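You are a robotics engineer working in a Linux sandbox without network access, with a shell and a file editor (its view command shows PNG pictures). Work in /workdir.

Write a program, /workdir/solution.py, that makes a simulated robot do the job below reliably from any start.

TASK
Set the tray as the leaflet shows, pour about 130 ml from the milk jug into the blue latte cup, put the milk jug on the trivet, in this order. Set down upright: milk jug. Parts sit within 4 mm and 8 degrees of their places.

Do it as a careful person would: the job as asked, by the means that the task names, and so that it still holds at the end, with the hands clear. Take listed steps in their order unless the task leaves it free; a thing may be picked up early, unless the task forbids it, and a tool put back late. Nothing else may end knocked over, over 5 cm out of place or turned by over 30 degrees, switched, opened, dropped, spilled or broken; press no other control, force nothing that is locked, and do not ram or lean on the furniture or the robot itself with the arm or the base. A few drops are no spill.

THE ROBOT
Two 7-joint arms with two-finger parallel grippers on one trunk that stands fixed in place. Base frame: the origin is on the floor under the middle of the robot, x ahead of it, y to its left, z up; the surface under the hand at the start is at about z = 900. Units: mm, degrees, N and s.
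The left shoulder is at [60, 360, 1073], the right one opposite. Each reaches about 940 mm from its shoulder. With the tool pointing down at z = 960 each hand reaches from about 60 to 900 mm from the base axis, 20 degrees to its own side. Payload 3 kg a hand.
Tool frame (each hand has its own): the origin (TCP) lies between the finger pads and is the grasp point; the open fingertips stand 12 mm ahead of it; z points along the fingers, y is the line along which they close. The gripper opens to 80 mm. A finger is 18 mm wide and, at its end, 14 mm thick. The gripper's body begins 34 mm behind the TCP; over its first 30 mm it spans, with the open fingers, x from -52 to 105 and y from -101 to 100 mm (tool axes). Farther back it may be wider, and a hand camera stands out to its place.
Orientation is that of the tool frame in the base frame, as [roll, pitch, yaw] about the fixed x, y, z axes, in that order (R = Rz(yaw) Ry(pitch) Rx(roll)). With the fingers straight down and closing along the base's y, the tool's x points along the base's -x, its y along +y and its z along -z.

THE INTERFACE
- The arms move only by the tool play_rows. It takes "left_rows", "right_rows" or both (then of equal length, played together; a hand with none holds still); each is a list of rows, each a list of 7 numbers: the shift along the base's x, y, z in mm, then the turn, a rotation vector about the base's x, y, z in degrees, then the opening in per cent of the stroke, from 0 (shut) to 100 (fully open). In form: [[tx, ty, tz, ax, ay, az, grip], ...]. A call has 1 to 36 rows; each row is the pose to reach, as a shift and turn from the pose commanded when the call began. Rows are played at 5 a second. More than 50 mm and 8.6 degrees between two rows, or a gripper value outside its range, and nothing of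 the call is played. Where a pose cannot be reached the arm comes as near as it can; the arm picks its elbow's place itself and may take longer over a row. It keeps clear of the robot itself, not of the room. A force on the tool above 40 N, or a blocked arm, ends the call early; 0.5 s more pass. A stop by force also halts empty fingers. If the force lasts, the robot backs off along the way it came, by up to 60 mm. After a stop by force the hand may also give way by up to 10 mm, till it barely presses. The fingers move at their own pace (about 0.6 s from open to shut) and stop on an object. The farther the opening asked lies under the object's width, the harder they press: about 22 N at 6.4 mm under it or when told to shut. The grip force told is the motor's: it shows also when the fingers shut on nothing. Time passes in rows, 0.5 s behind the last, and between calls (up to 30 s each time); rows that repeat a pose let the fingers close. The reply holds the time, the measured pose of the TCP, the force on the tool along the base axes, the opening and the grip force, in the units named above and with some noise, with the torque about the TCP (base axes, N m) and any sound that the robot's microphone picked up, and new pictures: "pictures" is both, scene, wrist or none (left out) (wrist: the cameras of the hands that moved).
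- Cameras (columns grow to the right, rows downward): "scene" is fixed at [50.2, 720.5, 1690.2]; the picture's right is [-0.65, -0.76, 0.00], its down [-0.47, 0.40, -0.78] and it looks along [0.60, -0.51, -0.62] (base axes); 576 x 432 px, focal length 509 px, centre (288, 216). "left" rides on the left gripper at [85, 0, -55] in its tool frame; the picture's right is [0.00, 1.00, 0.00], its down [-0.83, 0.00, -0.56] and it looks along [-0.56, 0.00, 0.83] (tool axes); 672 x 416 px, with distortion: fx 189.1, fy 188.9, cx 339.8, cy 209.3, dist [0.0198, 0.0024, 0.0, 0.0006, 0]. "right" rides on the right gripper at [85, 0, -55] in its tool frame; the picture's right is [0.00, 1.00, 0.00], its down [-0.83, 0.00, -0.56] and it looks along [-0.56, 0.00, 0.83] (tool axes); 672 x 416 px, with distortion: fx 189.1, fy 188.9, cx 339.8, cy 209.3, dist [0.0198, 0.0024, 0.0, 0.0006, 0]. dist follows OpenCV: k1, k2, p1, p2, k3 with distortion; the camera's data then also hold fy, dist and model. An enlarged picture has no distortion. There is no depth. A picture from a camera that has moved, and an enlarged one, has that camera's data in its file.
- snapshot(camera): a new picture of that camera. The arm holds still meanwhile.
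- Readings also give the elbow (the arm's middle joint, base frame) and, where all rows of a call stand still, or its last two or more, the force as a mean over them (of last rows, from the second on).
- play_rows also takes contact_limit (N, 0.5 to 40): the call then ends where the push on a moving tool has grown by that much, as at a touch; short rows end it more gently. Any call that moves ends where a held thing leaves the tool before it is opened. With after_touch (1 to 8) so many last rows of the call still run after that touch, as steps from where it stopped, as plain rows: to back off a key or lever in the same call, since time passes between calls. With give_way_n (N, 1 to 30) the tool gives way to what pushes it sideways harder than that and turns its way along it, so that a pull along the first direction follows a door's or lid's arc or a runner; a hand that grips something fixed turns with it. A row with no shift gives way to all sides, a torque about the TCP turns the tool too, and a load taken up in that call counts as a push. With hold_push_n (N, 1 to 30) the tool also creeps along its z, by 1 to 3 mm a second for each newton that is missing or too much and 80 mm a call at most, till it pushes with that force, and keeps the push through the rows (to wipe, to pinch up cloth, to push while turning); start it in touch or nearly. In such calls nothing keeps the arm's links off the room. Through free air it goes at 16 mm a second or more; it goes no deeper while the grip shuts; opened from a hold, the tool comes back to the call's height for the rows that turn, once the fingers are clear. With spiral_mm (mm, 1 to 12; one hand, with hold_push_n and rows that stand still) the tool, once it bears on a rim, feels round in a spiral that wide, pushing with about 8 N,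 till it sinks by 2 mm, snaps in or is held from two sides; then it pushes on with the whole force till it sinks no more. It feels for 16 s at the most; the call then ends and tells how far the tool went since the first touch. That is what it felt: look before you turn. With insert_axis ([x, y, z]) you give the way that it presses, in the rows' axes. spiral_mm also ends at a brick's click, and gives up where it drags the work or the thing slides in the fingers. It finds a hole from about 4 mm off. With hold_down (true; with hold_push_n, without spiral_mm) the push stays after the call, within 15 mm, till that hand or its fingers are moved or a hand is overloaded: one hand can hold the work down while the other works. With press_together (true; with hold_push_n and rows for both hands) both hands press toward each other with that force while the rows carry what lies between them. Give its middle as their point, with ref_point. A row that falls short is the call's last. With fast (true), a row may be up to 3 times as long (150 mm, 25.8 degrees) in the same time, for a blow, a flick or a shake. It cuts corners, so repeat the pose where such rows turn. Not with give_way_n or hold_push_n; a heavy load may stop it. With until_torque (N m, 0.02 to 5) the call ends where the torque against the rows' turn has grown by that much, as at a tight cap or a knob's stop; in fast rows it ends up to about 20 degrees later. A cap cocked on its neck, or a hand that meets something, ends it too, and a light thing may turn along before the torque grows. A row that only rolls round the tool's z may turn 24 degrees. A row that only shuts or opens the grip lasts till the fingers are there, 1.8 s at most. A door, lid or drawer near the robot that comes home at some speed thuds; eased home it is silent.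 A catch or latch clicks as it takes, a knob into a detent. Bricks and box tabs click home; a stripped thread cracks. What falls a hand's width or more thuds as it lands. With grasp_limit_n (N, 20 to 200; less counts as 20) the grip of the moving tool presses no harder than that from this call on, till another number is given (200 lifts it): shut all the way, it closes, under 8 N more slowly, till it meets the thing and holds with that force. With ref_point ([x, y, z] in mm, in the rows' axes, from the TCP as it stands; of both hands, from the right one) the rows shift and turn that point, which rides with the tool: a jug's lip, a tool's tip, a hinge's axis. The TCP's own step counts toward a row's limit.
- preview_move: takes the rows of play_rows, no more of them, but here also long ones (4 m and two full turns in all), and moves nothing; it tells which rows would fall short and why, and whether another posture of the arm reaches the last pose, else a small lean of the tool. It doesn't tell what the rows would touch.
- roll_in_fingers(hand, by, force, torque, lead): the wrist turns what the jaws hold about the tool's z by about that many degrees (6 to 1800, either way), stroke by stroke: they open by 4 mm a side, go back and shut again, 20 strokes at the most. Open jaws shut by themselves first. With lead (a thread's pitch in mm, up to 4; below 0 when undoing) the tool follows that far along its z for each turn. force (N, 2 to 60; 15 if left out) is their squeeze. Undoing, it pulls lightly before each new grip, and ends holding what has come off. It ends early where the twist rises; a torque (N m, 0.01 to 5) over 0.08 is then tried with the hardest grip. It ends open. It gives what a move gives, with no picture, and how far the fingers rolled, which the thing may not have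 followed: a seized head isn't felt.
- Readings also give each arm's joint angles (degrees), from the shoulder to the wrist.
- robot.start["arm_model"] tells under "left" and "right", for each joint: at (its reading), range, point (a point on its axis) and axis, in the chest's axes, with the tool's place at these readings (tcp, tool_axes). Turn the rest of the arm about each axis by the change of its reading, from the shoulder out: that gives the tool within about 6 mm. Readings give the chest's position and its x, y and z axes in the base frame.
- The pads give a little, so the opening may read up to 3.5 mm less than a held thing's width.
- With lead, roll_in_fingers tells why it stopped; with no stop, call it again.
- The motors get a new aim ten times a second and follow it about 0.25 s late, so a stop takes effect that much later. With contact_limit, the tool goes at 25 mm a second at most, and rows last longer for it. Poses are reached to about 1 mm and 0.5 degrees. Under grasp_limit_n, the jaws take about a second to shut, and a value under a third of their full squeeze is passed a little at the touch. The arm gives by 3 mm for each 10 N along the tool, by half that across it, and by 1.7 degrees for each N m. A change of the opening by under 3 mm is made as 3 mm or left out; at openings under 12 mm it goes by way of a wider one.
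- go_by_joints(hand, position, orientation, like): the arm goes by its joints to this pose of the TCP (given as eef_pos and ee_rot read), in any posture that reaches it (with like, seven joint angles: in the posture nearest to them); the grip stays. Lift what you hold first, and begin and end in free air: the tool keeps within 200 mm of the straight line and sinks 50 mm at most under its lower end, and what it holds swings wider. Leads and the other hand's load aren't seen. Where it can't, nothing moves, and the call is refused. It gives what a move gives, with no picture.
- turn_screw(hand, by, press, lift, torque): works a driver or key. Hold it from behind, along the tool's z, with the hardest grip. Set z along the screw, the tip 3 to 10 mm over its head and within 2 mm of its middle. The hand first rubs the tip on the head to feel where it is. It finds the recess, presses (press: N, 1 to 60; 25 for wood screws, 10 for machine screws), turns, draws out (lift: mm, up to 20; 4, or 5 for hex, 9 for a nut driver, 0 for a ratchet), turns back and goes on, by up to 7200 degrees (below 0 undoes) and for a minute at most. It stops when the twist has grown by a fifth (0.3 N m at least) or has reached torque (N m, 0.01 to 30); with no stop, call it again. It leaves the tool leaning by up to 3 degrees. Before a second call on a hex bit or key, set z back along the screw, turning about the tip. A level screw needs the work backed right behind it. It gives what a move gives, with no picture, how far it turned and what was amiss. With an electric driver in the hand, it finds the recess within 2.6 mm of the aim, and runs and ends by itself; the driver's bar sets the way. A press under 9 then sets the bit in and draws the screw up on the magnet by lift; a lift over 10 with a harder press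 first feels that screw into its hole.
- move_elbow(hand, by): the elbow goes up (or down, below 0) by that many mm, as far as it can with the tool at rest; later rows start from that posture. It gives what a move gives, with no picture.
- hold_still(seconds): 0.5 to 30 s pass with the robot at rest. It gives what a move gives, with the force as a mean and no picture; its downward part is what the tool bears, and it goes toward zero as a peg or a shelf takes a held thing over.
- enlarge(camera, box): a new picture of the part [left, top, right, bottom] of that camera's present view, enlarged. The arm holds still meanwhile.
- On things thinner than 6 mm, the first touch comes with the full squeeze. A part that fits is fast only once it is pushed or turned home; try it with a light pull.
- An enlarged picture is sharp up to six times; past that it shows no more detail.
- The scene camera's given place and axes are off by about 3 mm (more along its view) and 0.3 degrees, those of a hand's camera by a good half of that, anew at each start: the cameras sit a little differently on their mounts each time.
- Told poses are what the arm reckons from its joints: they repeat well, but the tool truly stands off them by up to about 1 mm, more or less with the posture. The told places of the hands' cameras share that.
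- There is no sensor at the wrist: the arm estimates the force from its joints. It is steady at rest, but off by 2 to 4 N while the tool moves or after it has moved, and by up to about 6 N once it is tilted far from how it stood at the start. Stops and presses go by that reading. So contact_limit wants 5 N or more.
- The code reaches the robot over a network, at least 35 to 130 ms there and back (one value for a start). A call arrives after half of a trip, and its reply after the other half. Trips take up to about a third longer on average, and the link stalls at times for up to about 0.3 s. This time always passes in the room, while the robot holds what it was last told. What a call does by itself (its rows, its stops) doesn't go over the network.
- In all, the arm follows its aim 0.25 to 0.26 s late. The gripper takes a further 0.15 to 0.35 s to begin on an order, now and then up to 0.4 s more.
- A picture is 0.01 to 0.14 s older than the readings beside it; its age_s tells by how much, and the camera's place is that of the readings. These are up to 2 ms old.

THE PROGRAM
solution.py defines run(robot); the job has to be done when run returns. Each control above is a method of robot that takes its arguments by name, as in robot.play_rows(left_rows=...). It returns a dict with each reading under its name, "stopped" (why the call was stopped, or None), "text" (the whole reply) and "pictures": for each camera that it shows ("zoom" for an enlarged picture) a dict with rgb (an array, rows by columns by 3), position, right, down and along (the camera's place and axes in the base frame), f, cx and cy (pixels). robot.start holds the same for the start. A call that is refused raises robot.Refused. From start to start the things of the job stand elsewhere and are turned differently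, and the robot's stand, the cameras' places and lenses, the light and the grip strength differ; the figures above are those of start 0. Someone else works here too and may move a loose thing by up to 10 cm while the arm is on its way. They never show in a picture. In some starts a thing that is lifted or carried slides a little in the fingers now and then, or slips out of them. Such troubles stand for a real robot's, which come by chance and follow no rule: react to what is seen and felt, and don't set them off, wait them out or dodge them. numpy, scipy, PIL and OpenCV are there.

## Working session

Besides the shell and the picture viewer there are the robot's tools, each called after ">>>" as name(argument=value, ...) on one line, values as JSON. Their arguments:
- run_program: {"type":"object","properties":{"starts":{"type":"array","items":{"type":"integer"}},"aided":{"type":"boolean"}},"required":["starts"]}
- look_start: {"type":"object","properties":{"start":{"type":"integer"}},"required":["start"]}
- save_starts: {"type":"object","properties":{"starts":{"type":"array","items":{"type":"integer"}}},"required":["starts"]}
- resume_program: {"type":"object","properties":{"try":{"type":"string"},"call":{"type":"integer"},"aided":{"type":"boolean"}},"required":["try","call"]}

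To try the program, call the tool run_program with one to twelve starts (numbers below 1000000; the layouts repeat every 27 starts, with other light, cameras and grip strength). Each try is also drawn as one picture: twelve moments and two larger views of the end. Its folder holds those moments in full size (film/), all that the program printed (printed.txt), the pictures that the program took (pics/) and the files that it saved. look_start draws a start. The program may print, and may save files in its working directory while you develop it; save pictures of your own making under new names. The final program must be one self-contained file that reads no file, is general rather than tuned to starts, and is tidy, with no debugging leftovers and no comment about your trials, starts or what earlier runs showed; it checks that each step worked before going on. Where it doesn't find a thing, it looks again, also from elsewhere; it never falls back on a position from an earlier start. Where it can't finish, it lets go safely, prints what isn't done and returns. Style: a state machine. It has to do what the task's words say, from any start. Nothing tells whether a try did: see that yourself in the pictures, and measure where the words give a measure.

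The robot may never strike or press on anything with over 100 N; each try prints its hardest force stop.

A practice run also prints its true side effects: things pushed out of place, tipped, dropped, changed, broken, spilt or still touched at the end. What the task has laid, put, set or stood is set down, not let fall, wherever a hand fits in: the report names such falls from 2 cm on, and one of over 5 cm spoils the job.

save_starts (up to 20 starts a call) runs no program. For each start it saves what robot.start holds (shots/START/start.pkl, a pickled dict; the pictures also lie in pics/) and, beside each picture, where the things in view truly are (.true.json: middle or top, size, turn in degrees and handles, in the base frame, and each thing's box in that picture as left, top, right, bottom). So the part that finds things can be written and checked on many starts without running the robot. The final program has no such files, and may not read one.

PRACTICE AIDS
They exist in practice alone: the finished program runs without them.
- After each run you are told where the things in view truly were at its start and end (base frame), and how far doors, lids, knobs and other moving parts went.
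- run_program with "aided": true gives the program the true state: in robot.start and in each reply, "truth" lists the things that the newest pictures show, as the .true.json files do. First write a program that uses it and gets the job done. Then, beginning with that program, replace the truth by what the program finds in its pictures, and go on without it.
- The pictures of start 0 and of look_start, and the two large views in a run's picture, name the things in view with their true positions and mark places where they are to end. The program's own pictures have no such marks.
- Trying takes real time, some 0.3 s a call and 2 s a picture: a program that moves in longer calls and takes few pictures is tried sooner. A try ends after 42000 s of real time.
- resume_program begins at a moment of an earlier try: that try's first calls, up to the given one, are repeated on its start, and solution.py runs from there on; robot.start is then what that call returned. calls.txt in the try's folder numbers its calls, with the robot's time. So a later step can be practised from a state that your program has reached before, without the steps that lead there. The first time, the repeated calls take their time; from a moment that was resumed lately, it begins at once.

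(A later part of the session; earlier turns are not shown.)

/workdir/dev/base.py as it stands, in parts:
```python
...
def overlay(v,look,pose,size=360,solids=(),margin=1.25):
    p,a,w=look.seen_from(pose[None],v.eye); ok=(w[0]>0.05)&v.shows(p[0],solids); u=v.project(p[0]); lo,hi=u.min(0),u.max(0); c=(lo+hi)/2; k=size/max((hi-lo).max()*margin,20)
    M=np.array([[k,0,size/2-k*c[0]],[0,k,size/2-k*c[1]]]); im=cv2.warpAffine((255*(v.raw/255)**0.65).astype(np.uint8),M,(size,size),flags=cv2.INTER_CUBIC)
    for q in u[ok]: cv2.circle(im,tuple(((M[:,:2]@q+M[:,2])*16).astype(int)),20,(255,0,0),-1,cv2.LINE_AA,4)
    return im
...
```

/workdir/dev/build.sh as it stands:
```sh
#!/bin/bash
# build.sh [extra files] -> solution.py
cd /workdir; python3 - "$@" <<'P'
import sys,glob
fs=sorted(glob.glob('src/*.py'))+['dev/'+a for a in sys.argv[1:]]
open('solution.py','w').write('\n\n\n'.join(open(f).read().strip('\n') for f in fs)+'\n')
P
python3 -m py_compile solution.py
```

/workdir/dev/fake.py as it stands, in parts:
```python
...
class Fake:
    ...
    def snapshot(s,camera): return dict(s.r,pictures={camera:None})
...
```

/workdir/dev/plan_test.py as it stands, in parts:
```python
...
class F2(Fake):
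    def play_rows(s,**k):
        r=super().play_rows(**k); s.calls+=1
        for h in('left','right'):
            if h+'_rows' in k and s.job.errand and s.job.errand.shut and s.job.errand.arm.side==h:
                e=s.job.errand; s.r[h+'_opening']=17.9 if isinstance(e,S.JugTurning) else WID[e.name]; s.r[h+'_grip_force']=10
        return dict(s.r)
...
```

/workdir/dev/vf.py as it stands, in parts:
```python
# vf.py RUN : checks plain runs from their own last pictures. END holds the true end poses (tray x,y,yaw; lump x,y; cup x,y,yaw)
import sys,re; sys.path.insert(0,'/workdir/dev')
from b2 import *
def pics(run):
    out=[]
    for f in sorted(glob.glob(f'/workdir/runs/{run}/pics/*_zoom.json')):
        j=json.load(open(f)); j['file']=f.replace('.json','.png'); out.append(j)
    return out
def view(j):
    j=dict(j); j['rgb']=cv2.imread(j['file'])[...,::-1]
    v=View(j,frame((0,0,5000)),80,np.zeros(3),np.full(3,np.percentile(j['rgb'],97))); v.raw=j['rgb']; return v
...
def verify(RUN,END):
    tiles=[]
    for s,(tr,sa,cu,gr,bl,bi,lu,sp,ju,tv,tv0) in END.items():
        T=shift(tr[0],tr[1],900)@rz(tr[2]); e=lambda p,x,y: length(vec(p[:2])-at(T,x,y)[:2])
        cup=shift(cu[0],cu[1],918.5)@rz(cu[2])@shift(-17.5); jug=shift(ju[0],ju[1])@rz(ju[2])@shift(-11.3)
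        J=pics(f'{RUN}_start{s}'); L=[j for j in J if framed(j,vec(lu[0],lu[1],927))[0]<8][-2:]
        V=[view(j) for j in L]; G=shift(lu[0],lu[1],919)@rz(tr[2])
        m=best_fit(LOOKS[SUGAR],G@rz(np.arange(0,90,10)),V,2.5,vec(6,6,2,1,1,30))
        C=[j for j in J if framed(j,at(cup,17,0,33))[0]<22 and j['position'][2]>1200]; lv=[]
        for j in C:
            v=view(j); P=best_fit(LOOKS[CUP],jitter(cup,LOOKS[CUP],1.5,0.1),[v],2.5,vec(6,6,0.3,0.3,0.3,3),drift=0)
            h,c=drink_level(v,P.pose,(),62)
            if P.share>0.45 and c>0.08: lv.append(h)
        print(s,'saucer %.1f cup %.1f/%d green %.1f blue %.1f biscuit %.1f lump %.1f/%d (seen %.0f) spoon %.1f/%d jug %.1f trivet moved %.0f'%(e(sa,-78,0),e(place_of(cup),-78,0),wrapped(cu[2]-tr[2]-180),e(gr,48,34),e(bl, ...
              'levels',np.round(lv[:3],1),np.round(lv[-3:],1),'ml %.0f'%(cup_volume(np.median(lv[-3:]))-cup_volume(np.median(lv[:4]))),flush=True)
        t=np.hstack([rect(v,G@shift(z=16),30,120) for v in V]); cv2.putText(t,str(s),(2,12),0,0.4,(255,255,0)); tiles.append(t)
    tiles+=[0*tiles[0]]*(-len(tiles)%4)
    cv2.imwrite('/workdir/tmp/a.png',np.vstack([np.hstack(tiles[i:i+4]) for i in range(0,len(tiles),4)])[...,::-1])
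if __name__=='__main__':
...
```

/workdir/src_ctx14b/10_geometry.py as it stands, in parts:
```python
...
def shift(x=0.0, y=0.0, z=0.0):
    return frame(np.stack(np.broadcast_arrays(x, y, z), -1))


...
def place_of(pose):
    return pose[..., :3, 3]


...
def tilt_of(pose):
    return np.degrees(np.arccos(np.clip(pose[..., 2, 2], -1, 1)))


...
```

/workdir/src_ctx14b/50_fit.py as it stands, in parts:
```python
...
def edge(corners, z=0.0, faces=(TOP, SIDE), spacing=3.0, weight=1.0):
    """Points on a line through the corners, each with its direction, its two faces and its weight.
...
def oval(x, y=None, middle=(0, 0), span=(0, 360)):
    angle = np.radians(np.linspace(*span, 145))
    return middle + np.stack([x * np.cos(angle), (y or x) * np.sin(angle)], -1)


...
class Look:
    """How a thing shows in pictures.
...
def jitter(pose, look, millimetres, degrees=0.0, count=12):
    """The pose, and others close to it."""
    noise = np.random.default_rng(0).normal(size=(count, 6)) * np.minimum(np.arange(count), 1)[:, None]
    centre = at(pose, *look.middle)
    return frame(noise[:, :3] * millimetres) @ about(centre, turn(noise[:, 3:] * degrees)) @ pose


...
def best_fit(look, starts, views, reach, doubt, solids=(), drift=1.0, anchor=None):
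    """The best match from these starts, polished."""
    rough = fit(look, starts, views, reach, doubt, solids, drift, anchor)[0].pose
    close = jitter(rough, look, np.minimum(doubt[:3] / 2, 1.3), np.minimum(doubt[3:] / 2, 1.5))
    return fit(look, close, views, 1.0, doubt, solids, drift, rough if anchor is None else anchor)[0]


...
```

>>> resume_program(try="045_start1037", call=245, aided=true)

```text
start 1037: the program ran to its end; ended at 375 s after 1 calls; force stops 0; side effects: spilled 17 ml or g; something was spilt; picture: runs/046_start1037/film.png
truly, at the start (base frame, mm): serving board middle [505.0, 110.0, 908.0], turned -90.0 degrees; latte saucer middle [593.0, -165.0, 920.0], turned -89.0 degrees; blue latte cup middle [676.0, 184.0, 932.0], turned 110.0 degrees; biscuit dish middle [646.0, -293.0, 921.0], turned -113.0 degrees; sugar dish middle [427.0, -400.0, 915.0], turned -40.0 degrees; almond biscuit middle [589.0, -406.0, 915.0], turned 78.0 degrees; sugar lump middle [514.0, -269.0, 918.0], turned 162.0 degrees; latte spoon middle [473.0, -198.0, 923.0], turned -89.0 degrees; milk jug middle [665.0, 36.0, 955.0], turned -118.0 degrees; trivet middle [794.0, -143.0, 904.0], turned 27.0 degrees; dose dial middle [793.0, 181.0, 1176.0], turned to 60.0 degrees (shut 0.0, open 60.0); program button middle [799.0, 136.0, 1180.0], slid to -0.0 (shut 0.0, open 2.0); one-cup button middle [799.0, 105.0, 1180.0], slid to -0.0 (shut 0.0, open 2.0); grind button middle [796.0, 224.0, 1168.0], slid to -0.0 (shut 0.0, open 2.0); two-cup button middle [799.0, 74.0, 1180.0], slid to -0.0 (shut 0.0, open 2.0); power button middle [802.0, 224.0, 1192.0], slid to -0.0 (shut 0.0, open 2.0)
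truly, at the end (base frame, mm): serving board middle [505.0, 110.0, 908.0], turned -90.0 degrees; latte saucer middle [504.0, 188.0, 921.0], turned -33.0 degrees; blue latte cup middle [625.0, 208.0, 934.0], turned 117.0 degrees; biscuit dish middle [539.0, 63.0, 922.0], turned -60.0 degrees; sugar dish middle [538.0, -12.0, 920.0], turned 77.0 degrees; almond biscuit middle [540.0, 62.0, 929.0], turned 154.0 degrees; sugar lump middle [537.0, -13.0, 927.0], turned 180.0 degrees; latte spoon middle [452.0, 31.0, 915.0], turned -91.0 degrees; milk jug middle [665.0, 36.0, 955.0], turned -118.0 degrees; trivet middle [794.0, -143.0, 904.0], turned 27.0 degrees; top coffee cabinet drawer middle [605.0, 100.0, 771.0], slid to 0.0 (shut 0.0, open 475.0); drip tray middle [824.0, 181.0, 935.0], turned -90.0 degrees; steam wand middle [807.0, 53.0, 1097.0], turned to -0.0 degrees (shut 0.0, open 45.0); portafilter middle [785.0, 136.0, 1104.0], turned -104.0 degrees; drip grid middle [840.0, 181.0, 959.0], turned -90.0 degrees; dose dial middle [793.0, 181.0, 1176.0], turned to 60.0 degrees (shut 0.0, open 60.0)
truly, parts that move: dose dial turns from 0 (shut) to 60 (open) degrees: 60 at the start, 60 to 60 on the way, 60 at the end; program button slides from 0 (shut) to 2 (open) mm: -0 at the start, -0 to -0 on the way, -0 at the end; one-cup button slides from 0 (shut) to 2 (open) mm: -0 at the start, -0 to -0 on the way, -0 at the end; grind button slides from 0 (shut) to 2 (open) mm: -0 at the start, -0 to -0 on the way, -0 at the end; two-cup button slides from 0 (shut) to 2 (open) mm: -0 at the start, -0 to -0 on the way, -0 at the end; power button slides from 0 (shut) to 2 (open) mm: -0 at the start, -0 to -0 on the way, -0 at the end; steam wand turns from 0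 (shut) to 45 (open) degrees: -0 at the start, -0 to -0 on the way, -0 at the end; steam dial turns from 0 (shut) to 60 (open) degrees: 0 at the start, 0 to 0 on the way, 0 at the end
{'right_eef_pos': [526.8, 151.8, 999.0], 'right_ee_rot': [-167.9, -35.6, -55.4], 'right_contact_force': [0.7, 3.1, -1.3], 'right_moment': [-0.33, -0.16, -0.34], 'right_opening': 0.0, 'right_grip_force': 30.1, 'right_joint angles': [33.3, 34.1, 29.8, 88.2, -56.0, 75.5, -47.2], 'right_elbow': [234.8, -196.1, 1295.1], "right joints allow a turn about the tool's z of": [170.0, -160.0]} ['stopped', 'text', 'time_s', 'left_eef_pos', 'left_ee_rot', 'left_contact_force', 'left_moment', 'left_opening', 'left_grip_force', 'left_joint angles', 'left_elbow', 'right_eef_pos', 'right_ee_rot', 'right_contact_force', 'right_moment', 'right_opening', 'right_grip_force', 'right_joint angles', 'right_elbow', "right joints allow a turn about the tool's z of", 'chest position', 'chest axes', 'stopped in row 8 (right hand)', 'truth', 'pictures', 'arm_model']
right_grip_force: 30.1
right_joint angles: [33.3, 34.1, 29.8, 88.2, -56.0, 75.5, -47.2]
right_elbow: [234.8, -196.1, 1295.1]
right joints allow a turn about the tool's z of: [170.0, -160.0]
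chest position: [0.0, -0.1, 1072.9]
chest axes: [[1.0, 0.0, -0.0001], [0.0, 1.0, 0.0], [0.0001, 0.0, 1.0]]
stopped in row 8 (right hand): the held thing left the tool; the commanded pose is now the measured one
[([625.0, 208.0, 934.0], 116.0, 48)]
```

```bash
cd /workdir && cat > solution.py <<'E'
import numpy as np
def run(robot):
    def show(r):
        tr=r.get('truth'); c=[t for t in (tr['things'] if isinstance(tr,dict) else tr) if t['name']=='blue latte cup']
        print(r['time_s'],r['right_eef_pos'],r['right_opening'],r['right_grip_force'],r['right_contact_force'],c and (c[0]['centre'],c[0]['tilt']),r['stopped'])
    show({**robot.start,**robot.snapshot(camera='right')})
    d=np.array([526.8,151.8,999.0])-robot.start['right_eef_pos']
    for i in range(7):
        r=robot.play_rows(right_rows=[[*(d/14),0,0,0,0],[*(d/7),0,0,0,0]],pictures='wrist'); show(r)
        if r['stopped']: break
E
```

```text
(no output)
```

>>> resume_program(try="045_start1037", call=244, aided=true)

```text
start 1037: the program ran to its end; ended at 379 s after 8 calls; force stops 0; side effects: blue cup is still touched; picture: runs/047_start1037/film.png
truly, at the start (base frame, mm): serving board middle [505.0, 110.0, 908.0], turned -90.0 degrees; latte saucer middle [593.0, -165.0, 920.0], turned -89.0 degrees; blue latte cup middle [676.0, 184.0, 932.0], turned 110.0 degrees; biscuit dish middle [646.0, -293.0, 921.0], turned -113.0 degrees; sugar dish middle [427.0, -400.0, 915.0], turned -40.0 degrees; almond biscuit middle [589.0, -406.0, 915.0], turned 78.0 degrees; sugar lump middle [514.0, -269.0, 918.0], turned 162.0 degrees; latte spoon middle [473.0, -198.0, 923.0], turned -89.0 degrees; milk jug middle [665.0, 36.0, 955.0], turned -118.0 degrees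; trivet middle [794.0, -143.0, 904.0], turned 27.0 degrees; dose dial middle [793.0, 181.0, 1176.0], turned to 60.0 degrees (shut 0.0, open 60.0); program button middle [799.0, 136.0, 1180.0], slid to -0.0 (shut 0.0, open 2.0); one-cup button middle [799.0, 105.0, 1180.0], slid to -0.0 (shut 0.0, open 2.0); grind button middle [796.0, 224.0, 1168.0], slid to -0.0 (shut 0.0, open 2.0); two-cup button middle [799.0, 74.0, 1180.0], slid to -0.0 (shut 0.0, open 2.0); power button middle [802.0, 224.0, 1192.0], slid to -0.0 (shut 0.0, open 2.0)
truly, at the end (base frame, mm): serving board middle [505.0, 110.0, 908.0], turned -90.0 degrees; latte saucer middle [504.0, 188.0, 922.0], turned -37.0 degrees; blue latte cup middle [556.0, 199.0, 963.0], turned 106.0 degrees; biscuit dish middle [539.0, 63.0, 922.0], turned -60.0 degrees; sugar dish middle [538.0, -12.0, 920.0], turned 77.0 degrees; almond biscuit middle [540.0, 62.0, 929.0], turned 154.0 degrees; sugar lump middle [537.0, -13.0, 927.0], turned 180.0 degrees; latte spoon middle [451.0, 31.0, 915.0], turned -91.0 degrees; milk jug middle [665.0, 36.0, 955.0], turned -118.0 degrees; trivet middle [794.0, -143.0, 904.0], turned 27.0 degrees; top coffee cabinet drawer middle [605.0, 100.0, 771.0], slid to 0.0 (shut 0.0, open 475.0); drip tray middle [824.0, 181.0, 935.0], turned -90.0 degrees; steam wand middle [807.0, 53.0, 1097.0], turned to -0.0 degrees (shut 0.0, open 45.0); portafilter middle [785.0, 136.0, 1104.0], turned -104.0 degrees; drip grid middle [840.0, 181.0, 959.0], turned -90.0 degrees; dose dial middle [793.0, 181.0, 1176.0], turned to 60.0 degrees (shut 0.0, open 60.0)
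truly, parts that move: dose dial turns from 0 (shut) to 60 (open) degrees: 60 at the start, 60 to 60 on the way, 60 at the end; program button slides from 0 (shut) to 2 (open) mm: -0 at the start, -0 to -0 on the way, -0 at the end; one-cup button slides from 0 (shut) to 2 (open) mm: -0 at the start, -0 to -0 on the way, -0 at the end; grind button slides from 0 (shut) to 2 (open) mm: -0 at the start, -0 to -0 on the way, -0 at the end; two-cup button slides from 0 (shut) to 2 (open) mm: -0 at the start, -0 to -0 on the way, -0 at the end; power button slides from 0 (shut) to 2 (open) mm: -0 at the start, -0 to -0 on the way, -0 at the end; steam wand turns from 0 (shut) to 45 (open) degrees: -0 at the start, -0 to -0 on the way, -0 at the end; steam dial turns from 0 (shut) to 60 (open) degrees: 0 at the start, 0 to 0 on the way, 0 at the end
371.8 [653.9, 132.0, 981.6] 5.0 43.2 [-1.0, 3.9, -4.9] ([676.0, 184.0, 953.0], 0) None
372.9 [635.0, 134.4, 983.8] 5.0 43.1 [0.6, 4.0, -3.7] ([657.0, 186.0, 955.0], 0) None
373.9 [617.7, 137.3, 986.0] 5.0 42.6 [1.0, 4.0, -4.2] ([640.0, 189.0, 957.0], 0) None
374.9 [599.7, 140.1, 989.5] 11.2 1.9 [1.4, 4.0, -2.9] ([619.0, 184.0, 944.0], 17) None
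375.8 [581.3, 143.2, 991.4] 5.3 43.0 [-0.1, 5.3, -4.1] ([604.0, 194.0, 958.0], 2) None
376.8 [564.9, 144.2, 995.1] 5.3 42.7 [5.3, 4.0, -1.2] ([590.0, 196.0, 964.0], 2) None
377.8 [544.4, 148.0, 996.0] 4.8 42.9 [1.1, 2.9, -3.4] ([574.0, 196.0, 960.0], 11) None
378.8 [526.1, 151.5, 999.1] 4.8 42.8 [1.5, 3.8, -3.3] ([556.0, 199.0, 963.0], 11) None
```

```bash
cd /workdir && bash dev/build.sh; export OMP_NUM_THREADS=1 OPENBLAS_NUM_THREADS=1; cat > tmp/q.py <<'E'
import sys; sys.path.insert(0,'/workdir/dev')
from vf import *
J={int(j['file'].split('/')[-1].split('_')[0]):j for j in pics('045_start1035')}
V=[view(J[n]) for n in (317,319,324,326)]; L=LOOKS[CUP]; best=None
for h in range(0,360,30):
  for t in (35,50):
    P=shift(666,73,930)@rz(h)@ry(t)@rz(127-h)@shift(-17.5,0,-32.5)
    m=fit(L,jitter(P,L,3,8,12),V,6,vec(20,20,10,15,15,20))[0]
    if best is None or m.evidence>best.evidence: best=m
m=best_fit(L,jitter(best.pose,L,2,3,20),V,3,vec(20,20,10,15,15,20)); print(m.share,tilt_of(m.pose),place_of(m.pose))
R=Look([edge(oval(r),z,[(0,1),(0,-1)],3) for r,z in ((28,0),(36,5),(42,10),(50,25),(50,65))])
cv2.imwrite('/workdir/tmp/a.png',np.hstack([overlay(v,R,m.pose,500,gamma=0.45) for v in (V[1],V[3])])[...,::-1])
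E
python3 tmp/q.py
```

```text
0.566429500164296 46.670256739297194 [667.06  41.34 919.33]
```

View /workdir/tmp/a.png

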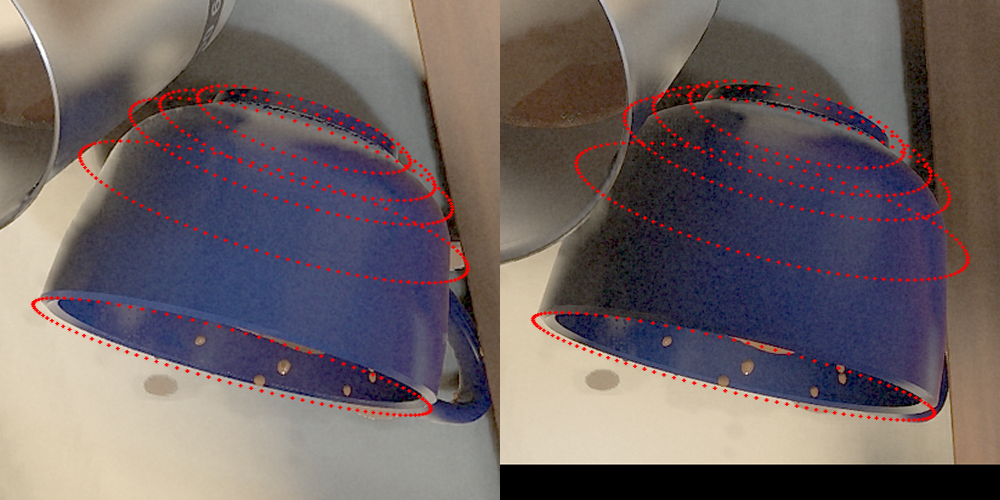

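```bash
cd /workdir && wc -l src/*.py && cat src/00_head.py src/10_geometry.py src/20_arm.py
```

```text
    11 src/00_head.py
   210 src/10_geometry.py
   304 src/20_arm.py
   154 src/30_things.py
   129 src/40_views.py
   279 src/50_fit.py
    69 src/55_looks.py
   189 src/60_scout.py
   578 src/70_errands.py
   134 src/80_pour.py
   199 src/90_service.py
  2256 total
"""Latte service: sets the tray as the leaflet shows, pours the milk and puts the jug on the trivet."""

from collections import namedtuple
from functools import lru_cache

import cv2
import numpy as np
from scipy.ndimage import grey_closing
from scipy.spatial.transform import Rotation


# ---------------------------------------------------------------- geometry

UP = np.array([0.0, 0.0, 1.0])
DOWN = np.diag([-1.0, 1.0, -1.0])


def vec(*values):
    return np.array(values if len(values) > 1 else values[0], float)


def squared(v):
    return np.einsum("...i,...i", v, v)


def length(v):
    return np.sqrt(squared(v))


def unit(v):
    return v / np.maximum(length(v), 1e-9)[..., None]


def wrapped(angle, period=360.0):
    return (angle + period / 2) % period - period / 2


def bearing(v):
    return np.degrees(np.arctan2(v[..., 1], v[..., 0]))


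def frame(position=(0, 0, 0), axes=np.eye(3)):
    """Poses are 4 x 4 matrices; all helpers also take stacks of them."""
    position = np.asarray(position, float)
    pose = np.zeros(np.broadcast_shapes(position.shape[:-1], axes.shape[:-2]) + (4, 4))
    pose[..., :3, :3], pose[..., :3, 3], pose[..., 3, 3] = axes, position, 1.0
    return pose


def shift(x=0.0, y=0.0, z=0.0):
    return frame(np.stack(np.broadcast_arrays(x, y, z), -1))


def turn(rotation_vector):
    v = np.array(rotation_vector, float)
    axes = Rotation.from_rotvec(v.reshape(-1, 3), degrees=True).as_matrix()
    return frame(axes=axes.reshape(v.shape + (3,)))


def ry(angle):
    return turn(np.multiply.outer(angle, (0, 1, 0)))


def rz(angle):
    return turn(np.multiply.outer(angle, (0, 0, 1)))


def about(point, motion):
    """The motion, made about that point instead of the origin."""
    return frame(point) @ motion @ frame(-np.asarray(point, float))


def place_of(pose):
    return pose[..., :3, 3]


def yaw_of(pose):
    return bearing(pose[..., :3, 0])


def tilt_of(pose):
    return np.degrees(np.arccos(np.clip(pose[..., 2, 2], -1, 1)))


def inverse(pose):
    return np.linalg.inv(pose)


def apply(pose, points):
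    return points @ np.swapaxes(pose[..., :3, :3], -1, -2) + pose[..., None, :3, 3]


def at(pose, x=0.0, y=0.0, z=0.0):
    return place_of(pose @ shift(x, y, z))


def turn_between(a, b):
    """The rotation vector, in base axes, that takes the axes of a to those of b."""
    change = b[..., :3, :3] @ np.swapaxes(a[..., :3, :3], -1, -2)
    return Rotation.from_matrix(change.reshape(-1, 3, 3)).as_rotvec(degrees=True).reshape(change.shape[:-1])


def near(a, b, millimetres, degrees):
    return length(place_of(a) - place_of(b)) <= millimetres and length(turn_between(a, b)) <= degrees


def lean_and_spin(pose):
    """Splits a pose's rotation into turn(lean) @ rz(spin)."""
    lean = unit(np.cross(UP, pose[..., :3, 2])) * tilt_of(pose)[..., None]
    return lean, yaw_of(turn(-lean) @ pose)


def upright(pose):
    return frame(place_of(pose)) @ rz(lean_and_spin(pose)[1])


def glide(a, b, count, long_way=False):
    """Poses on the way from a to b. Lean and spin blend apart, so what is upright stays so."""
    (lean_a, spin_a), (lean_b, spin_b) = lean_and_spin(a), lean_and_spin(b)
    spin = wrapped(spin_b - spin_a)
    if long_way:
        spin = spin - 360 * np.sign(spin)
    part = np.arange(1, count + 1) / count

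    def blend(first, last):
        return first[..., None, :] + (last - first)[..., None, :] * part[:, None]

    return (frame(blend(place_of(a), place_of(b))) @ turn(blend(lean_a, lean_b))
            @ rz(np.asarray(spin_a)[..., None] + np.asarray(spin)[..., None] * part))


def grid(*choices):
    """Every combination of the choices, as one flat array for each."""
    return [g.ravel().astype(float) for g in np.meshgrid(*choices, indexing="ij")]


def cheapest(costs, count):
    """The indices of the lowest finite costs."""
    order = np.argsort(costs)[:count]
    return order[np.isfinite(costs[order])]


def varied(costs, count):
    """The indices of some finite costs: the very lowest, and ever fewer of the higher ones."""
    order = cheapest(costs, len(costs))
    count = min(count, len(order))
    return order[np.arange(count) + ((len(order) - count) * np.linspace(0, 1, count) ** 4).astype(int)]


def square(middle, half):
    """The corners of a level square."""
    return middle + np.stack(grid((-half, half), (-half, half), (0,)), -1)


def hand_axes(heading=0.0, tilt=0.0, roll=0.0):
    """Fingers down, then leant toward the heading; at roll 0 the camera trails the fingers."""
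    return rz(heading) @ ry(-np.asarray(tilt)) @ frame(axes=DOWN) @ rz(roll)


class Solid:
    """A box or a cylinder that the hands keep clear of, by a margin."""

    def __init__(self, pose, half, is_round, margin=0.0):
        self.pose, self.half, self.is_round, self.margin = pose, vec(half), is_round, margin

    def placed(self, pose, margin=0.0):
        return Solid(pose @ self.pose, self.half, self.is_round, self.margin + margin)

    def gap(self, points):
        local = (points - place_of(self.pose)) @ self.pose[:3, :3]
        x, y, z = np.moveaxis(np.abs(local) - self.half, -1, 0)
        if self.is_round:
            x, y = np.hypot(local[..., 0], local[..., 1]) - self.half[0], np.minimum(z, 0)
        outside = np.sqrt(np.maximum(x, 0) ** 2 + np.maximum(y, 0) ** 2 + np.maximum(z, 0) ** 2)
        return outside + np.minimum(np.maximum(np.maximum(x, y), z), 0) - self.margin

    def blocks(self, eye, points):
        """Whether the solid stands between the eye and each point."""
        start = (eye - place_of(self.pose)) @ self.pose[:3, :3]
        ray = (points - eye) @ self.pose[:3, :3] + 1e-9
        crossings = np.stack([(-self.half - start) / ray, (self.half - start) / ray])
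        enter, leave = crossings.min(0).max(-1), crossings.max(0).min(-1)
        if self.is_round:
            flat = (ray[..., :2] ** 2).sum(-1)
            nearest = -ray[..., :2] @ start[:2] / flat
            chord = np.sqrt(np.maximum(nearest ** 2 + (self.half[0] ** 2 - start[:2] @ start[:2]) / flat, 0))
            enter, leave = np.maximum(enter, nearest - chord), np.minimum(leave, nearest + chord)
        return np.maximum(enter, 0) < np.minimum(leave, 0.995)

    def skin(self, spacing=24.0):
        """Points spread over the surface."""
        steps = [np.linspace(-h, h, int(2 * h / spacing) + 2) for h in self.half]
        if self.is_round:
            angle, z = grid(np.linspace(0, 2 * np.pi, int(7 * self.half[0] / spacing) + 6), steps[2])
            points = np.stack([self.half[0] * np.cos(angle), self.half[0] * np.sin(angle), z], -1)
        else:
            points = np.stack(grid(*steps), -1)
            points = points[(np.abs(points) > self.half - 1e-6).any(1)]
        return apply(self.pose, points)


def box(x, y, z, margin=0.0):
    span = vec(x, y, z)
    return Solid(frame(span.mean(1)), np.abs(span[:, 1] - span[:, 0]) / 2, False, margin)


def disc(radius, z, margin=0.0):
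    return Solid(shift(z=np.mean(z)), (radius, radius, (z[1] - z[0]) / 2), True, margin)


def rod(a, b, radius, margin=0.0):
    a, b = vec(a), vec(b)
    along = unit(b - a)
    lean = unit(np.cross(UP, along)) * np.degrees(np.arccos(along[2]))
    return Solid(frame((a + b) / 2) @ turn(lean), (radius, radius, length(b - a) / 2), True, margin)


def clearance(solids, points, radius=0.0):
    """The least gap between the solids and each set of points (or of balls with that radius)."""
    gaps = [(solid.gap(points) - radius).min(-1) for solid in solids]
    return np.min(gaps, 0) if gaps else np.full(points.shape[:-2], np.inf)
# ---------------------------------------------------------------- arms

FULL_OPENING = 80.0
FINGERTIP = 12.5
PAD_MIDDLE = 4.0
EMPTY = frame(axes=DOWN)
HAND = [
    box((-20, 20), (-101, 101), (-34, -56)),
    box((-30, 30), (-101, 101), (-56, -112)),
    box((-52, -30), (-18, 18), (-45, -80)),
    box((30, 105), (-18, 18), (-45, -80)),
    disc(50, (-230, -112)),
    box((-25, 25), (-95, -50), (-115, -160)),
]
HAND_BODY = np.concatenate([solid.skin() for solid in HAND])
LINK_RADIUS = 66.0
READY_JOINTS = (0, -20, 0, 108, 0, 88, 0)


class Trouble(Exception):
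    """A step did not go as it should."""


class Moved(Trouble):
    """A thing is not where it was."""

    def __init__(self, name):
        super().__init__(f"the {name} is not where it was")
        self.name = name


class Lost(Moved):
    """A thing has moved, and it is not known where to."""


class Missing(Trouble):
    """A search has found nothing."""


class Stopped(Trouble):
    """The robot cut a move short."""


class Stuck(Trouble):
    """An arm can't get where it should."""


def hand_skin(opening):
    """Points on the hand, in the tool frame."""
    x, side, z = grid((-9, 9), (-1, 1), (FINGERTIP, -4.5, -22))
    inner = np.stack([x, side * opening / 2, z], -1)
    outer = np.stack([x, side * (opening / 2 + np.where(z < -10, 25, 14)), z], -1)
    return np.concatenate([inner, outer, HAND_BODY])


def finger_solids(opening):
    """The fingers and the plate that they run on, in the tool frame."""
    solids = [box((-25, 25), (-101, 101), (-34, -56))]
    for side in (-1, 1):
        inner = side * (opening / 2 - 1)
        solids += [box((-10, 10), (inner, inner + side * 16), (-5, FINGERTIP + 1)),
                   box((-12, 12), (inner, inner + side * 28), (-34, -5))]
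    return solids


def crowding(solids, points, radius=0.0):
    """Grows as a way passes a solid closer than its ends do, and is infinite if it runs into one."""
    cost = 0.0
    for solid in solids:
        if solid.gap(points.mean(1)).min() > length(np.ptp(points[0], axis=0)) + radius:
            continue
        gaps = solid.gap(points).min(1) - radius
        ends = min(gaps[0], gaps[-1]) - 1.5
        if gaps.min() < min(0, ends):
            return np.inf
        cost += 0.05 * max(0, min(15, ends) - gaps.min())
    return cost


class Kinematics:
    """Foretells the joint angles along a path: the arm moves its joints as little as it can."""

    def __init__(self, start, side):
        model = start["arm_model"][side]
        chest = frame(start["chest position"], vec(start["chest axes"]).T)
        self.zero, self.limits = vec(model["at"]), vec(model["range"]).T
        self.points = apply(chest, vec(model["point"]))
        self.axes = unit(vec(model["axis"]) @ chest[:3, :3].T)
        self.tool = chest @ frame(model["tcp"], vec(model["tool_axes"]).T)
        self.cross = np.cross(np.eye(3), self.axes[:, None, :])

    def forward(self, joints):
        """The tool poses, and the points and axes of the joints, for a stack of joint angles."""
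        angle = np.radians(joints - self.zero)[..., None, None]
        turns = np.eye(3) + np.sin(angle) * self.cross + (1 - np.cos(angle)) * (self.cross @ self.cross)
        points, axes = np.empty((2, len(joints), 7, 3))
        rotation, offset = np.eye(3), np.zeros(3)
        for i in range(7):
            points[:, i], axes[:, i] = rotation @ self.points[i] + offset, rotation @ self.axes[i]
            rotation = rotation @ turns[:, i]
            offset = points[:, i] - rotation @ self.points[i]
        return frame(offset, rotation) @ self.tool, points, axes

    def track(self, joints, paths):
        """The joint angles along each path, and how much the worst posture on it strains the arm."""
        joints = np.array(np.broadcast_to(joints, (len(paths), 7)))
        history, strain, slack = [], np.zeros(len(paths)), np.maximum(2 - self.margins(joints), 0)
        for goal in np.swapaxes(paths, 0, 1):
            for _ in range(3):
                pose, points, axes = self.forward(joints)
                twist = np.cross(pose[:, :3, :3], goal[:, :3, :3], axis=1).sum(2) / 2
                error = np.concatenate([(place_of(goal) - place_of(pose)) / 300, twist], 1)
                rates = np.concatenate([np.cross(axes, place_of(pose)[:, None] - points) / 300, axes], 2)
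                pull = np.linalg.solve(np.swapaxes(rates, 1, 2) @ rates + 1e-3 * np.eye(6), error[..., None])
                joints = joints + np.clip(np.degrees(rates @ pull)[..., 0], -25, 25)
            history.append(joints)
            strain = np.maximum(strain, self.strain(joints, slack) + np.where(length(error) > 0.006, np.inf, 0))
        return np.stack(history, 1), strain

    def margins(self, joints):
        """The degrees left to each joint's limits, to a stretched elbow and to a straight wrist."""
        low, high = self.limits
        return np.concatenate([joints - low - 5, high - joints - 5, 2 * (joints[:, [3]] - 38), joints[:, [5]] - 12], 1)

    def strain(self, joints, slack=0.0):
        margins = self.margins(joints) + slack
        return np.where(margins.min(1) < 0, np.inf, (np.maximum(1 - margins / 25, 0) ** 2).sum(1))

    def rate(self, joints, goals, in_hand=EMPTY):
        """What it costs to bring the tool from these joint angles to each goal, and the joint angles there."""
        joints = np.broadcast_to(joints, (len(goals), 7))
        starts = self.forward(joints)[0]
        costs, ends = [], []
        for long_way in (False, True):
            paths = glide(starts @ in_hand, goals @ in_hand, 14, long_way) @ inverse(in_hand)[..., None, :, :]
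            history, strain = self.track(joints, paths)
            costs.append(strain + np.abs(history[:, -1] - joints).max(1) / 600)
            ends.append(history[:, -1])
        return np.min(costs, 0), np.array(ends)[np.argmin(costs, 0), np.arange(len(goals))]

    def links(self, joints):
        """The middles of balls that cover the forearm and the wrist."""
        points = self.forward(joints)[1]
        part = np.linspace(0, 1, 6)[:, None]
        return points[:, [3]] * (1 - part) + points[:, [4]] * part


class Stance:
    """An arm's posture and load, as they are or as they would be."""

    def __init__(self, kinematics, joints, pose, opening, held=None, in_hand=EMPTY):
        self.kinematics, self.joints, self.pose, self.in_hand = kinematics, joints, pose, in_hand
        load = [apply(in_hand, solid.skin(16)) for solid in SHAPES.get(held, ())]
        self.skin = np.concatenate([hand_skin(opening)] + load)

    def along(self, path):
        """The joint angles along a path, and the strain on it."""
        history, strain = self.kinematics.track(self.joints, np.array(path)[None])
        return history[0], strain[0]

    def crowding(self, path, history, solids):
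        links = self.kinematics.links(np.concatenate([[self.joints], history]))
        return (crowding(solids, links, LINK_RADIUS)
                + crowding(solids, apply(np.concatenate([[self.pose], path]), self.skin)))

    def route(self, goal, solids):
        """A low, free way to the goal: up or back, across and down. None if there is none."""
        a, b = self.pose @ self.in_hand, goal @ self.in_hand
        rise, back_a, back_b = grid((0, 15, 30, 55, 95, 150, 230, 320), (0, 100, 220), (0, 100, 220))
        height = min(a[2, 3], b[2, 3]) + rise

        def corner(end, back):
            inward = unit(self.kinematics.points[0, :2] - end[:2, 3])
            return shift(back * inward[0], back * inward[1], np.maximum(height - end[2, 3], 0)) @ end

        first, second = corner(a, back_a), corner(b, back_b)
        paths = np.concatenate([np.concatenate(
            [glide(a, first, 6), glide(first, second, 24, long_way), glide(second, b, 6)], 1)
            for long_way in (False, True)]) @ inverse(self.in_hand)
        history, strain = self.kinematics.track(self.joints, paths)
        detour = np.tile(rise / 1000 + (back_a + back_b) / 1500, 2)
        costs = strain + detour + np.abs(history[:, -1] - self.joints).max(1) / 600
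        best, least = None, np.inf
        for i in np.argsort(costs):
            if costs[i] >= least:
                break
            cost = costs[i] + self.crowding(paths[i], history[i], solids)
            if cost < least:
                best, least = paths[i], cost
        return best


class Link:
    """Calls the robot and keeps its newest readings."""

    def __init__(self, robot):
        self.robot, self.readings = robot, dict(robot.start)

    def call(self, name, **arguments):
        try:
            reply = getattr(self.robot, name)(**arguments)
        except self.robot.Refused as refusal:
            raise Trouble(f"{name} was refused: {refusal}") from None
        self.readings.update(reply)
        return reply


class Arm:
    def __init__(self, link, side):
        self.link, self.side = link, side
        self.kinematics = Kinematics(link.readings, side)
        self.asked_opening = min(self.opening, FULL_OPENING)
        self.held, self.in_hand, self.home = None, EMPTY, self.pose
        self.camera = Camera(self, link.readings["pictures"][side])

    def reading(self, name):
        return self.link.readings[f"{self.side}_{name}"]

    @property
    def pose(self):
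        axes = Rotation.from_euler("xyz", self.reading("ee_rot"), degrees=True).as_matrix()
        return frame(self.reading("eef_pos"), axes)

    @property
    def joints(self):
        return vec(self.reading("joint angles"))

    @property
    def opening(self):
        return self.reading("opening")

    @property
    def stance(self):
        opening = max(self.asked_opening if not self.held else 0, self.opening)
        return Stance(self.kinematics, self.joints, self.pose, opening, self.held, self.in_hand)

    def limbs(self, margin=0.0):
        shoulder, elbow, wrist = self.kinematics.forward(self.joints[None])[1][0, [0, 3, 4]]
        return [rod(shoulder, elbow, LINK_RADIUS, margin),
                rod(elbow, wrist + 60 * unit(wrist - elbow), LINK_RADIUS, margin)]

    def solids(self):
        """This arm as an obstacle to the other."""
        return [box((-55, 105), (-101, 101), (-260, FINGERTIP)).placed(self.pose, 25), *self.limbs(39)]

    def blinds(self):
        """What of this arm can hide things from the other's camera. The forearm meets the wrist from one side."""
        hand = [*HAND, *finger_solids(self.opening), disc(LINK_RADIUS, (-330, -200))]
        _, (points,), (axes,) = self.kinematics.forward(self.joints[None])
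        wrist, ahead, aside = points[4], unit(points[4] - points[3]), axes[5] * (-1 if self.side == "left" else 1)
        offset_link = rod(wrist + 70 * aside + 50 * ahead, wrist + 35 * aside - 230 * ahead, 48)
        return [solid.placed(self.pose) for solid in hand] + self.limbs() + [offset_link]

    def play(self, poses, **options):
        """Plays one call. Returns why it was stopped, if it was."""
        now = self.pose
        grip = np.full((len(poses), 1), 100 * self.asked_opening / FULL_OPENING)
        rows = np.concatenate([place_of(poses) - place_of(now), turn_between(now, poses), grip], 1)
        return self.link.call("play_rows", **{f"{self.side}_rows": rows.round(3).tolist()}, **options)["stopped"]

    def set_opening(self, opening, rows=2, **options):
        self.asked_opening = float(np.clip(opening, 0, FULL_OPENING))
        self.play(np.array([self.pose] * rows), **options)

    def follow(self, path, pace=1.0, touch=None):
        """Moves the tool along the poses, easing in and out. Returns whether it ended at a touch."""
        path = np.concatenate([[self.pose], np.reshape(path, (-1, 4, 4))])
        steps, turns = np.diff(place_of(path), axis=0), turn_between(path[:-1], path[1:])
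        rows = np.maximum(np.maximum(length(steps) / 36, length(turns) / 6.2) / pace, 1e-6)
        clock = np.concatenate([[0], np.cumsum(rows)])
        calls = int(np.ceil(clock[-1] / 34))
        count = int(np.ceil(clock[-1] / calls))
        part = np.arange(1, count + 1) / count
        if touch is None:
            part = 0.4 * part + 0.6 * part ** 2 * (3 - 2 * part)
        for call in range(calls):
            index = np.interp((call + part) * clock[-1] / calls, clock, np.arange(len(path)))
            before = np.minimum(index.astype(int), len(steps) - 1)
            share = (index - before)[:, None]
            poses = frame(place_of(path[before]) + share * steps[before],
                          (turn(share * turns[before]) @ path[before])[:, :3, :3])
            stopped = self.play(poses, **({"contact_limit": touch} if touch else {}))
            if stopped and touch:
                return True
            if stopped:
                raise Stopped(f"the {self.side} arm was stopped: {stopped}")
            if not near(self.pose, poses[-1], 8, 4):
                raise Stuck(f"the {self.side} arm fell short")
        return False

    def settle_at(self, pose, pace=0.5):
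        """Goes to a near pose, and once more if it stands off."""
        self.follow(pose, pace)
        if not near(self.pose, pose, 0.6, 1):
            self.follow(pose, pace)

    def raise_elbow(self):
        self.link.call("move_elbow", hand=self.side, by=250)

    def relax(self):
        """Brings the arm back to its easiest posture, with the tool where it is."""
        if np.abs(self.joints - READY_JOINTS).max() > 20:
            self.link.call("go_by_joints", hand=self.side, position=self.reading("eef_pos"),
                           orientation=self.reading("ee_rot"), like=list(READY_JOINTS))
```

```bash
cd /workdir && cat src/30_things.py
```

```text
# ---------------------------------------------------------------- the things

TRAY, TRIVET, MACHINE = "serving board", "trivet", "espresso machine"
SAUCER, CUP, JUG, SPOON = "latte saucer", "blue latte cup", "milk jug", "latte spoon"
BISCUIT_DISH, BISCUIT, SUGAR_DISH, SUGAR = "biscuit dish", "almond biscuit", "sugar dish", "sugar lump"

COUNTER_TOP = 900.0
BOARD_TOP = COUNTER_TOP + 9.5
WORKTOP = box((-2000, 2000), (-2000, 2000), (0, BOARD_TOP))

# A thing's frame has its origin under the middle of its foot, z up and x toward its handle.
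SHAPES = {
    TRAY: [box((-165, 165), (-95, 95), (0, 16), 0.5)],
    TRIVET: [disc(56, (0, 8), 1)],
    SAUCER: [disc(70, (15, 21), 3), disc(50, (7, 15), 3), disc(30, (0, 7), 3)],
    BISCUIT_DISH: [disc(29, (11, 22), 0.5), disc(23, (0, 11), 0.5)],
    SUGAR_DISH: [disc(24, (10, 19), 0.5), disc(18, (0, 10), 0.5)],
    BISCUIT: [disc(16.5, (0, 19), 3)],
    SUGAR: [box((-8, 8), (-8, 8), (0, 16), 3)],
    SPOON: [box((-60, 60), (-11, 11), (0, 8), 4)],
    CUP: [disc(50, (25, 65), 3), disc(40, (0, 25), 3), box((45, 85), (-6, 6), (15, 60), 3)],
    JUG: [disc(44, (0, 70), 3), disc(42, (70, 110), 3),
          box((41, 77), (-9, 9), (28, 104), 4), box((-58, -35), (-12, 12), (90, 110), 5)],
}

# Measured from the spot under the machine's power button: its body, its drip tray, its filter handle,
# the things along the wall, and the room that the leaflet leans in.
FURNITURE = [
    box((-18, 400), (-178, 92), (0, 560), 15),
    box((-57, 0), (-178, 92), (0, 61), 8),
    rod((-105, -65, 193), (0, -94, 208), 14, 20),
    box((85, 400), (-900, -178), (0, 150), 10),
    box((0, 330), (70, 600), (-200, 0)).placed(shift(x=-400) @ ry(-54), 8),
    box((-210, 400), (70, 600), (0, 268), 8),
]
# Till the machine is found, the hands stay high and near the robot.
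UNSEEN = [box((730, 2000), (-2000, 2000), (0, 1500)), box((300, 2000), (-2000, 2000), (0, COUNTER_TOP + 280))]

# The leaflet's steps and then the jug: what each goes on, its place there, and the turn after which it looks the same.
PLACES = {
    SAUCER: (TRAY, shift(-78, 0, 11), 0),
    BISCUIT_DISH: (TRAY, shift(48, 34, 11), 0),
    BISCUIT: (BISCUIT_DISH, shift(z=8), 0),
    SUGAR_DISH: (TRAY, shift(122, 34, 11), 0),
    SUGAR: (SUGAR_DISH, shift(z=8), 90),
    SPOON: (TRAY, shift(80, -52, 11), 360),
    CUP: (SAUCER, shift(z=8) @ rz(180), 360),
    JUG: (TRIVET, shift(z=8), 0),
}
PARKING = {"left": shift(330, 400, 1270) @ EMPTY, "right": shift(330, -400, 1270) @ EMPTY}


def is_aloft(pose):
    """Whether a hand has room there for its arm to change its posture."""
    return pose[2, 3] > 1200 and pose[0, 3] < 560


class Room:
    """Where the things are believed to be, and the ways between them."""

    def __init__(self, arms):
        self.arms, self.poses, self.machine = arms, {}, None

    def other(self, arm):
        return self.arms[arm is self.arms[0]]

    def holder(self, name):
        return next((arm for arm in self.arms if arm.held == name), None)

    def pose(self, name):
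        arm = self.holder(name)
        return arm.pose @ arm.in_hand if arm else self.poses[name]

    def goal(self, name):
        """A thing's place. Where its base sits a hair off its own, that is halfway between the two."""
        base, place, _ = PLACES[name]
        spot = place_of(self.poses[base])
        if base in PLACES and length(place_of(self.goal(base)) - spot) < 3.5:
            spot = (spot + place_of(self.goal(base))) / 2
        return frame(spot) @ rz(yaw_of(self.poses[TRAY])) @ place

    def offset(self, name):
        """How far a thing is from its place: sideways and upward in mm, turned and tilted in degrees."""
        pose, period = inverse(self.goal(name)) @ self.pose(name), PLACES[name][2]
        middle = at(pose, *LOOKS[name].middle) - LOOKS[name].middle
        turned = abs(wrapped(lean_and_spin(pose)[1], period)) if period else 0.0
        return vec(length(middle[:2]), abs(middle[2]), turned, tilt_of(pose))

    def riders(self, name):
        """What stands in its place on the thing, or on that in turn."""
        parts = [part for part, (base, _, _) in PLACES.items() if base == name and {base, part} <= set(self.poses)
                 and not self.holder(part) and self.offset(part)[0] < 12]
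        return parts + [rider for part in parts for rider in self.riders(part)]

    def note(self, name, pose):
        """Takes in a sighting. What stands on the thing has moved with it. The trivet counts as lying flat."""
        if name == TRIVET:
            pose = shift(*at(pose, z=6)[:2], COUNTER_TOP)
        if name in self.poses:
            old = self.poses[name]
            motion = pose @ inverse(old) if name == TRAY else frame(place_of(pose) - place_of(old))
            for part in self.riders(name):
                self.poses[part] = motion @ self.poses[part]
        self.poses[name] = pose
        arm = self.holder(name)
        if arm:
            arm.in_hand = inverse(arm.pose) @ pose

    def top(self, name):
        return place_of(self.pose(name))[2] + max(place_of(solid.pose)[2] + solid.half[2] for solid in SHAPES[name])

    def things(self, without=()):
        return [solid.placed(self.pose(name)) for name in self.poses if name not in without for solid in SHAPES[name]]

    def furniture(self):
        return UNSEEN if self.machine is None else [solid.placed(self.machine) for solid in FURNITURE]

    def solids(self, without=()):
        return [WORKTOP] + self.furniture() + self.things(without)

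    def obstacles(self, arm):
        return self.solids([arm.held]) + self.other(arm).solids()

    def move(self, arm, goals, pace=1.0):
        """Moves the tool to the first of the goals that has a free way. Returns whether one had."""
        for goal in goals:
            way = arm.stance.route(goal, self.obstacles(arm))
            if way is not None:
                arm.follow(way, pace)
                return True
        return False

    def park(self, arm):
        if not near(arm.pose, PARKING[arm.side], 10, 5):
            if not self.move(arm, [PARKING[arm.side]]):
                raise Stuck(f"the {arm.side} arm has no way out")
            arm.relax()

    def untangle(self):
        """Lifts the empty hands clear of the things, whatever their arms' postures, and unwinds the arms."""
        for arm in [arm for arm in self.arms if not arm.held]:
            for _ in range(2):
                if not is_aloft(arm.pose):
                    self.draw_out(arm)
            if is_aloft(arm.pose):
                arm.relax()

    def draw_out(self, arm):
        back, aside = grid((0, -80, -160), vec(0, 80, 160) * np.sign(PARKING[arm.side][1, 3]))
        ways = glide(arm.pose, shift(back, aside, max(1270 - arm.pose[2, 3], 0)) @ arm.pose, 30)
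        solids, skin = self.obstacles(arm), arm.stance.skin
        costs = vec([crowding(solids, apply(np.concatenate([[arm.pose], way]), skin)) for way in ways])
        for way in ways[cheapest(costs + (back - np.abs(aside)) / 1000, 1)]:
            arm.play(way)
```

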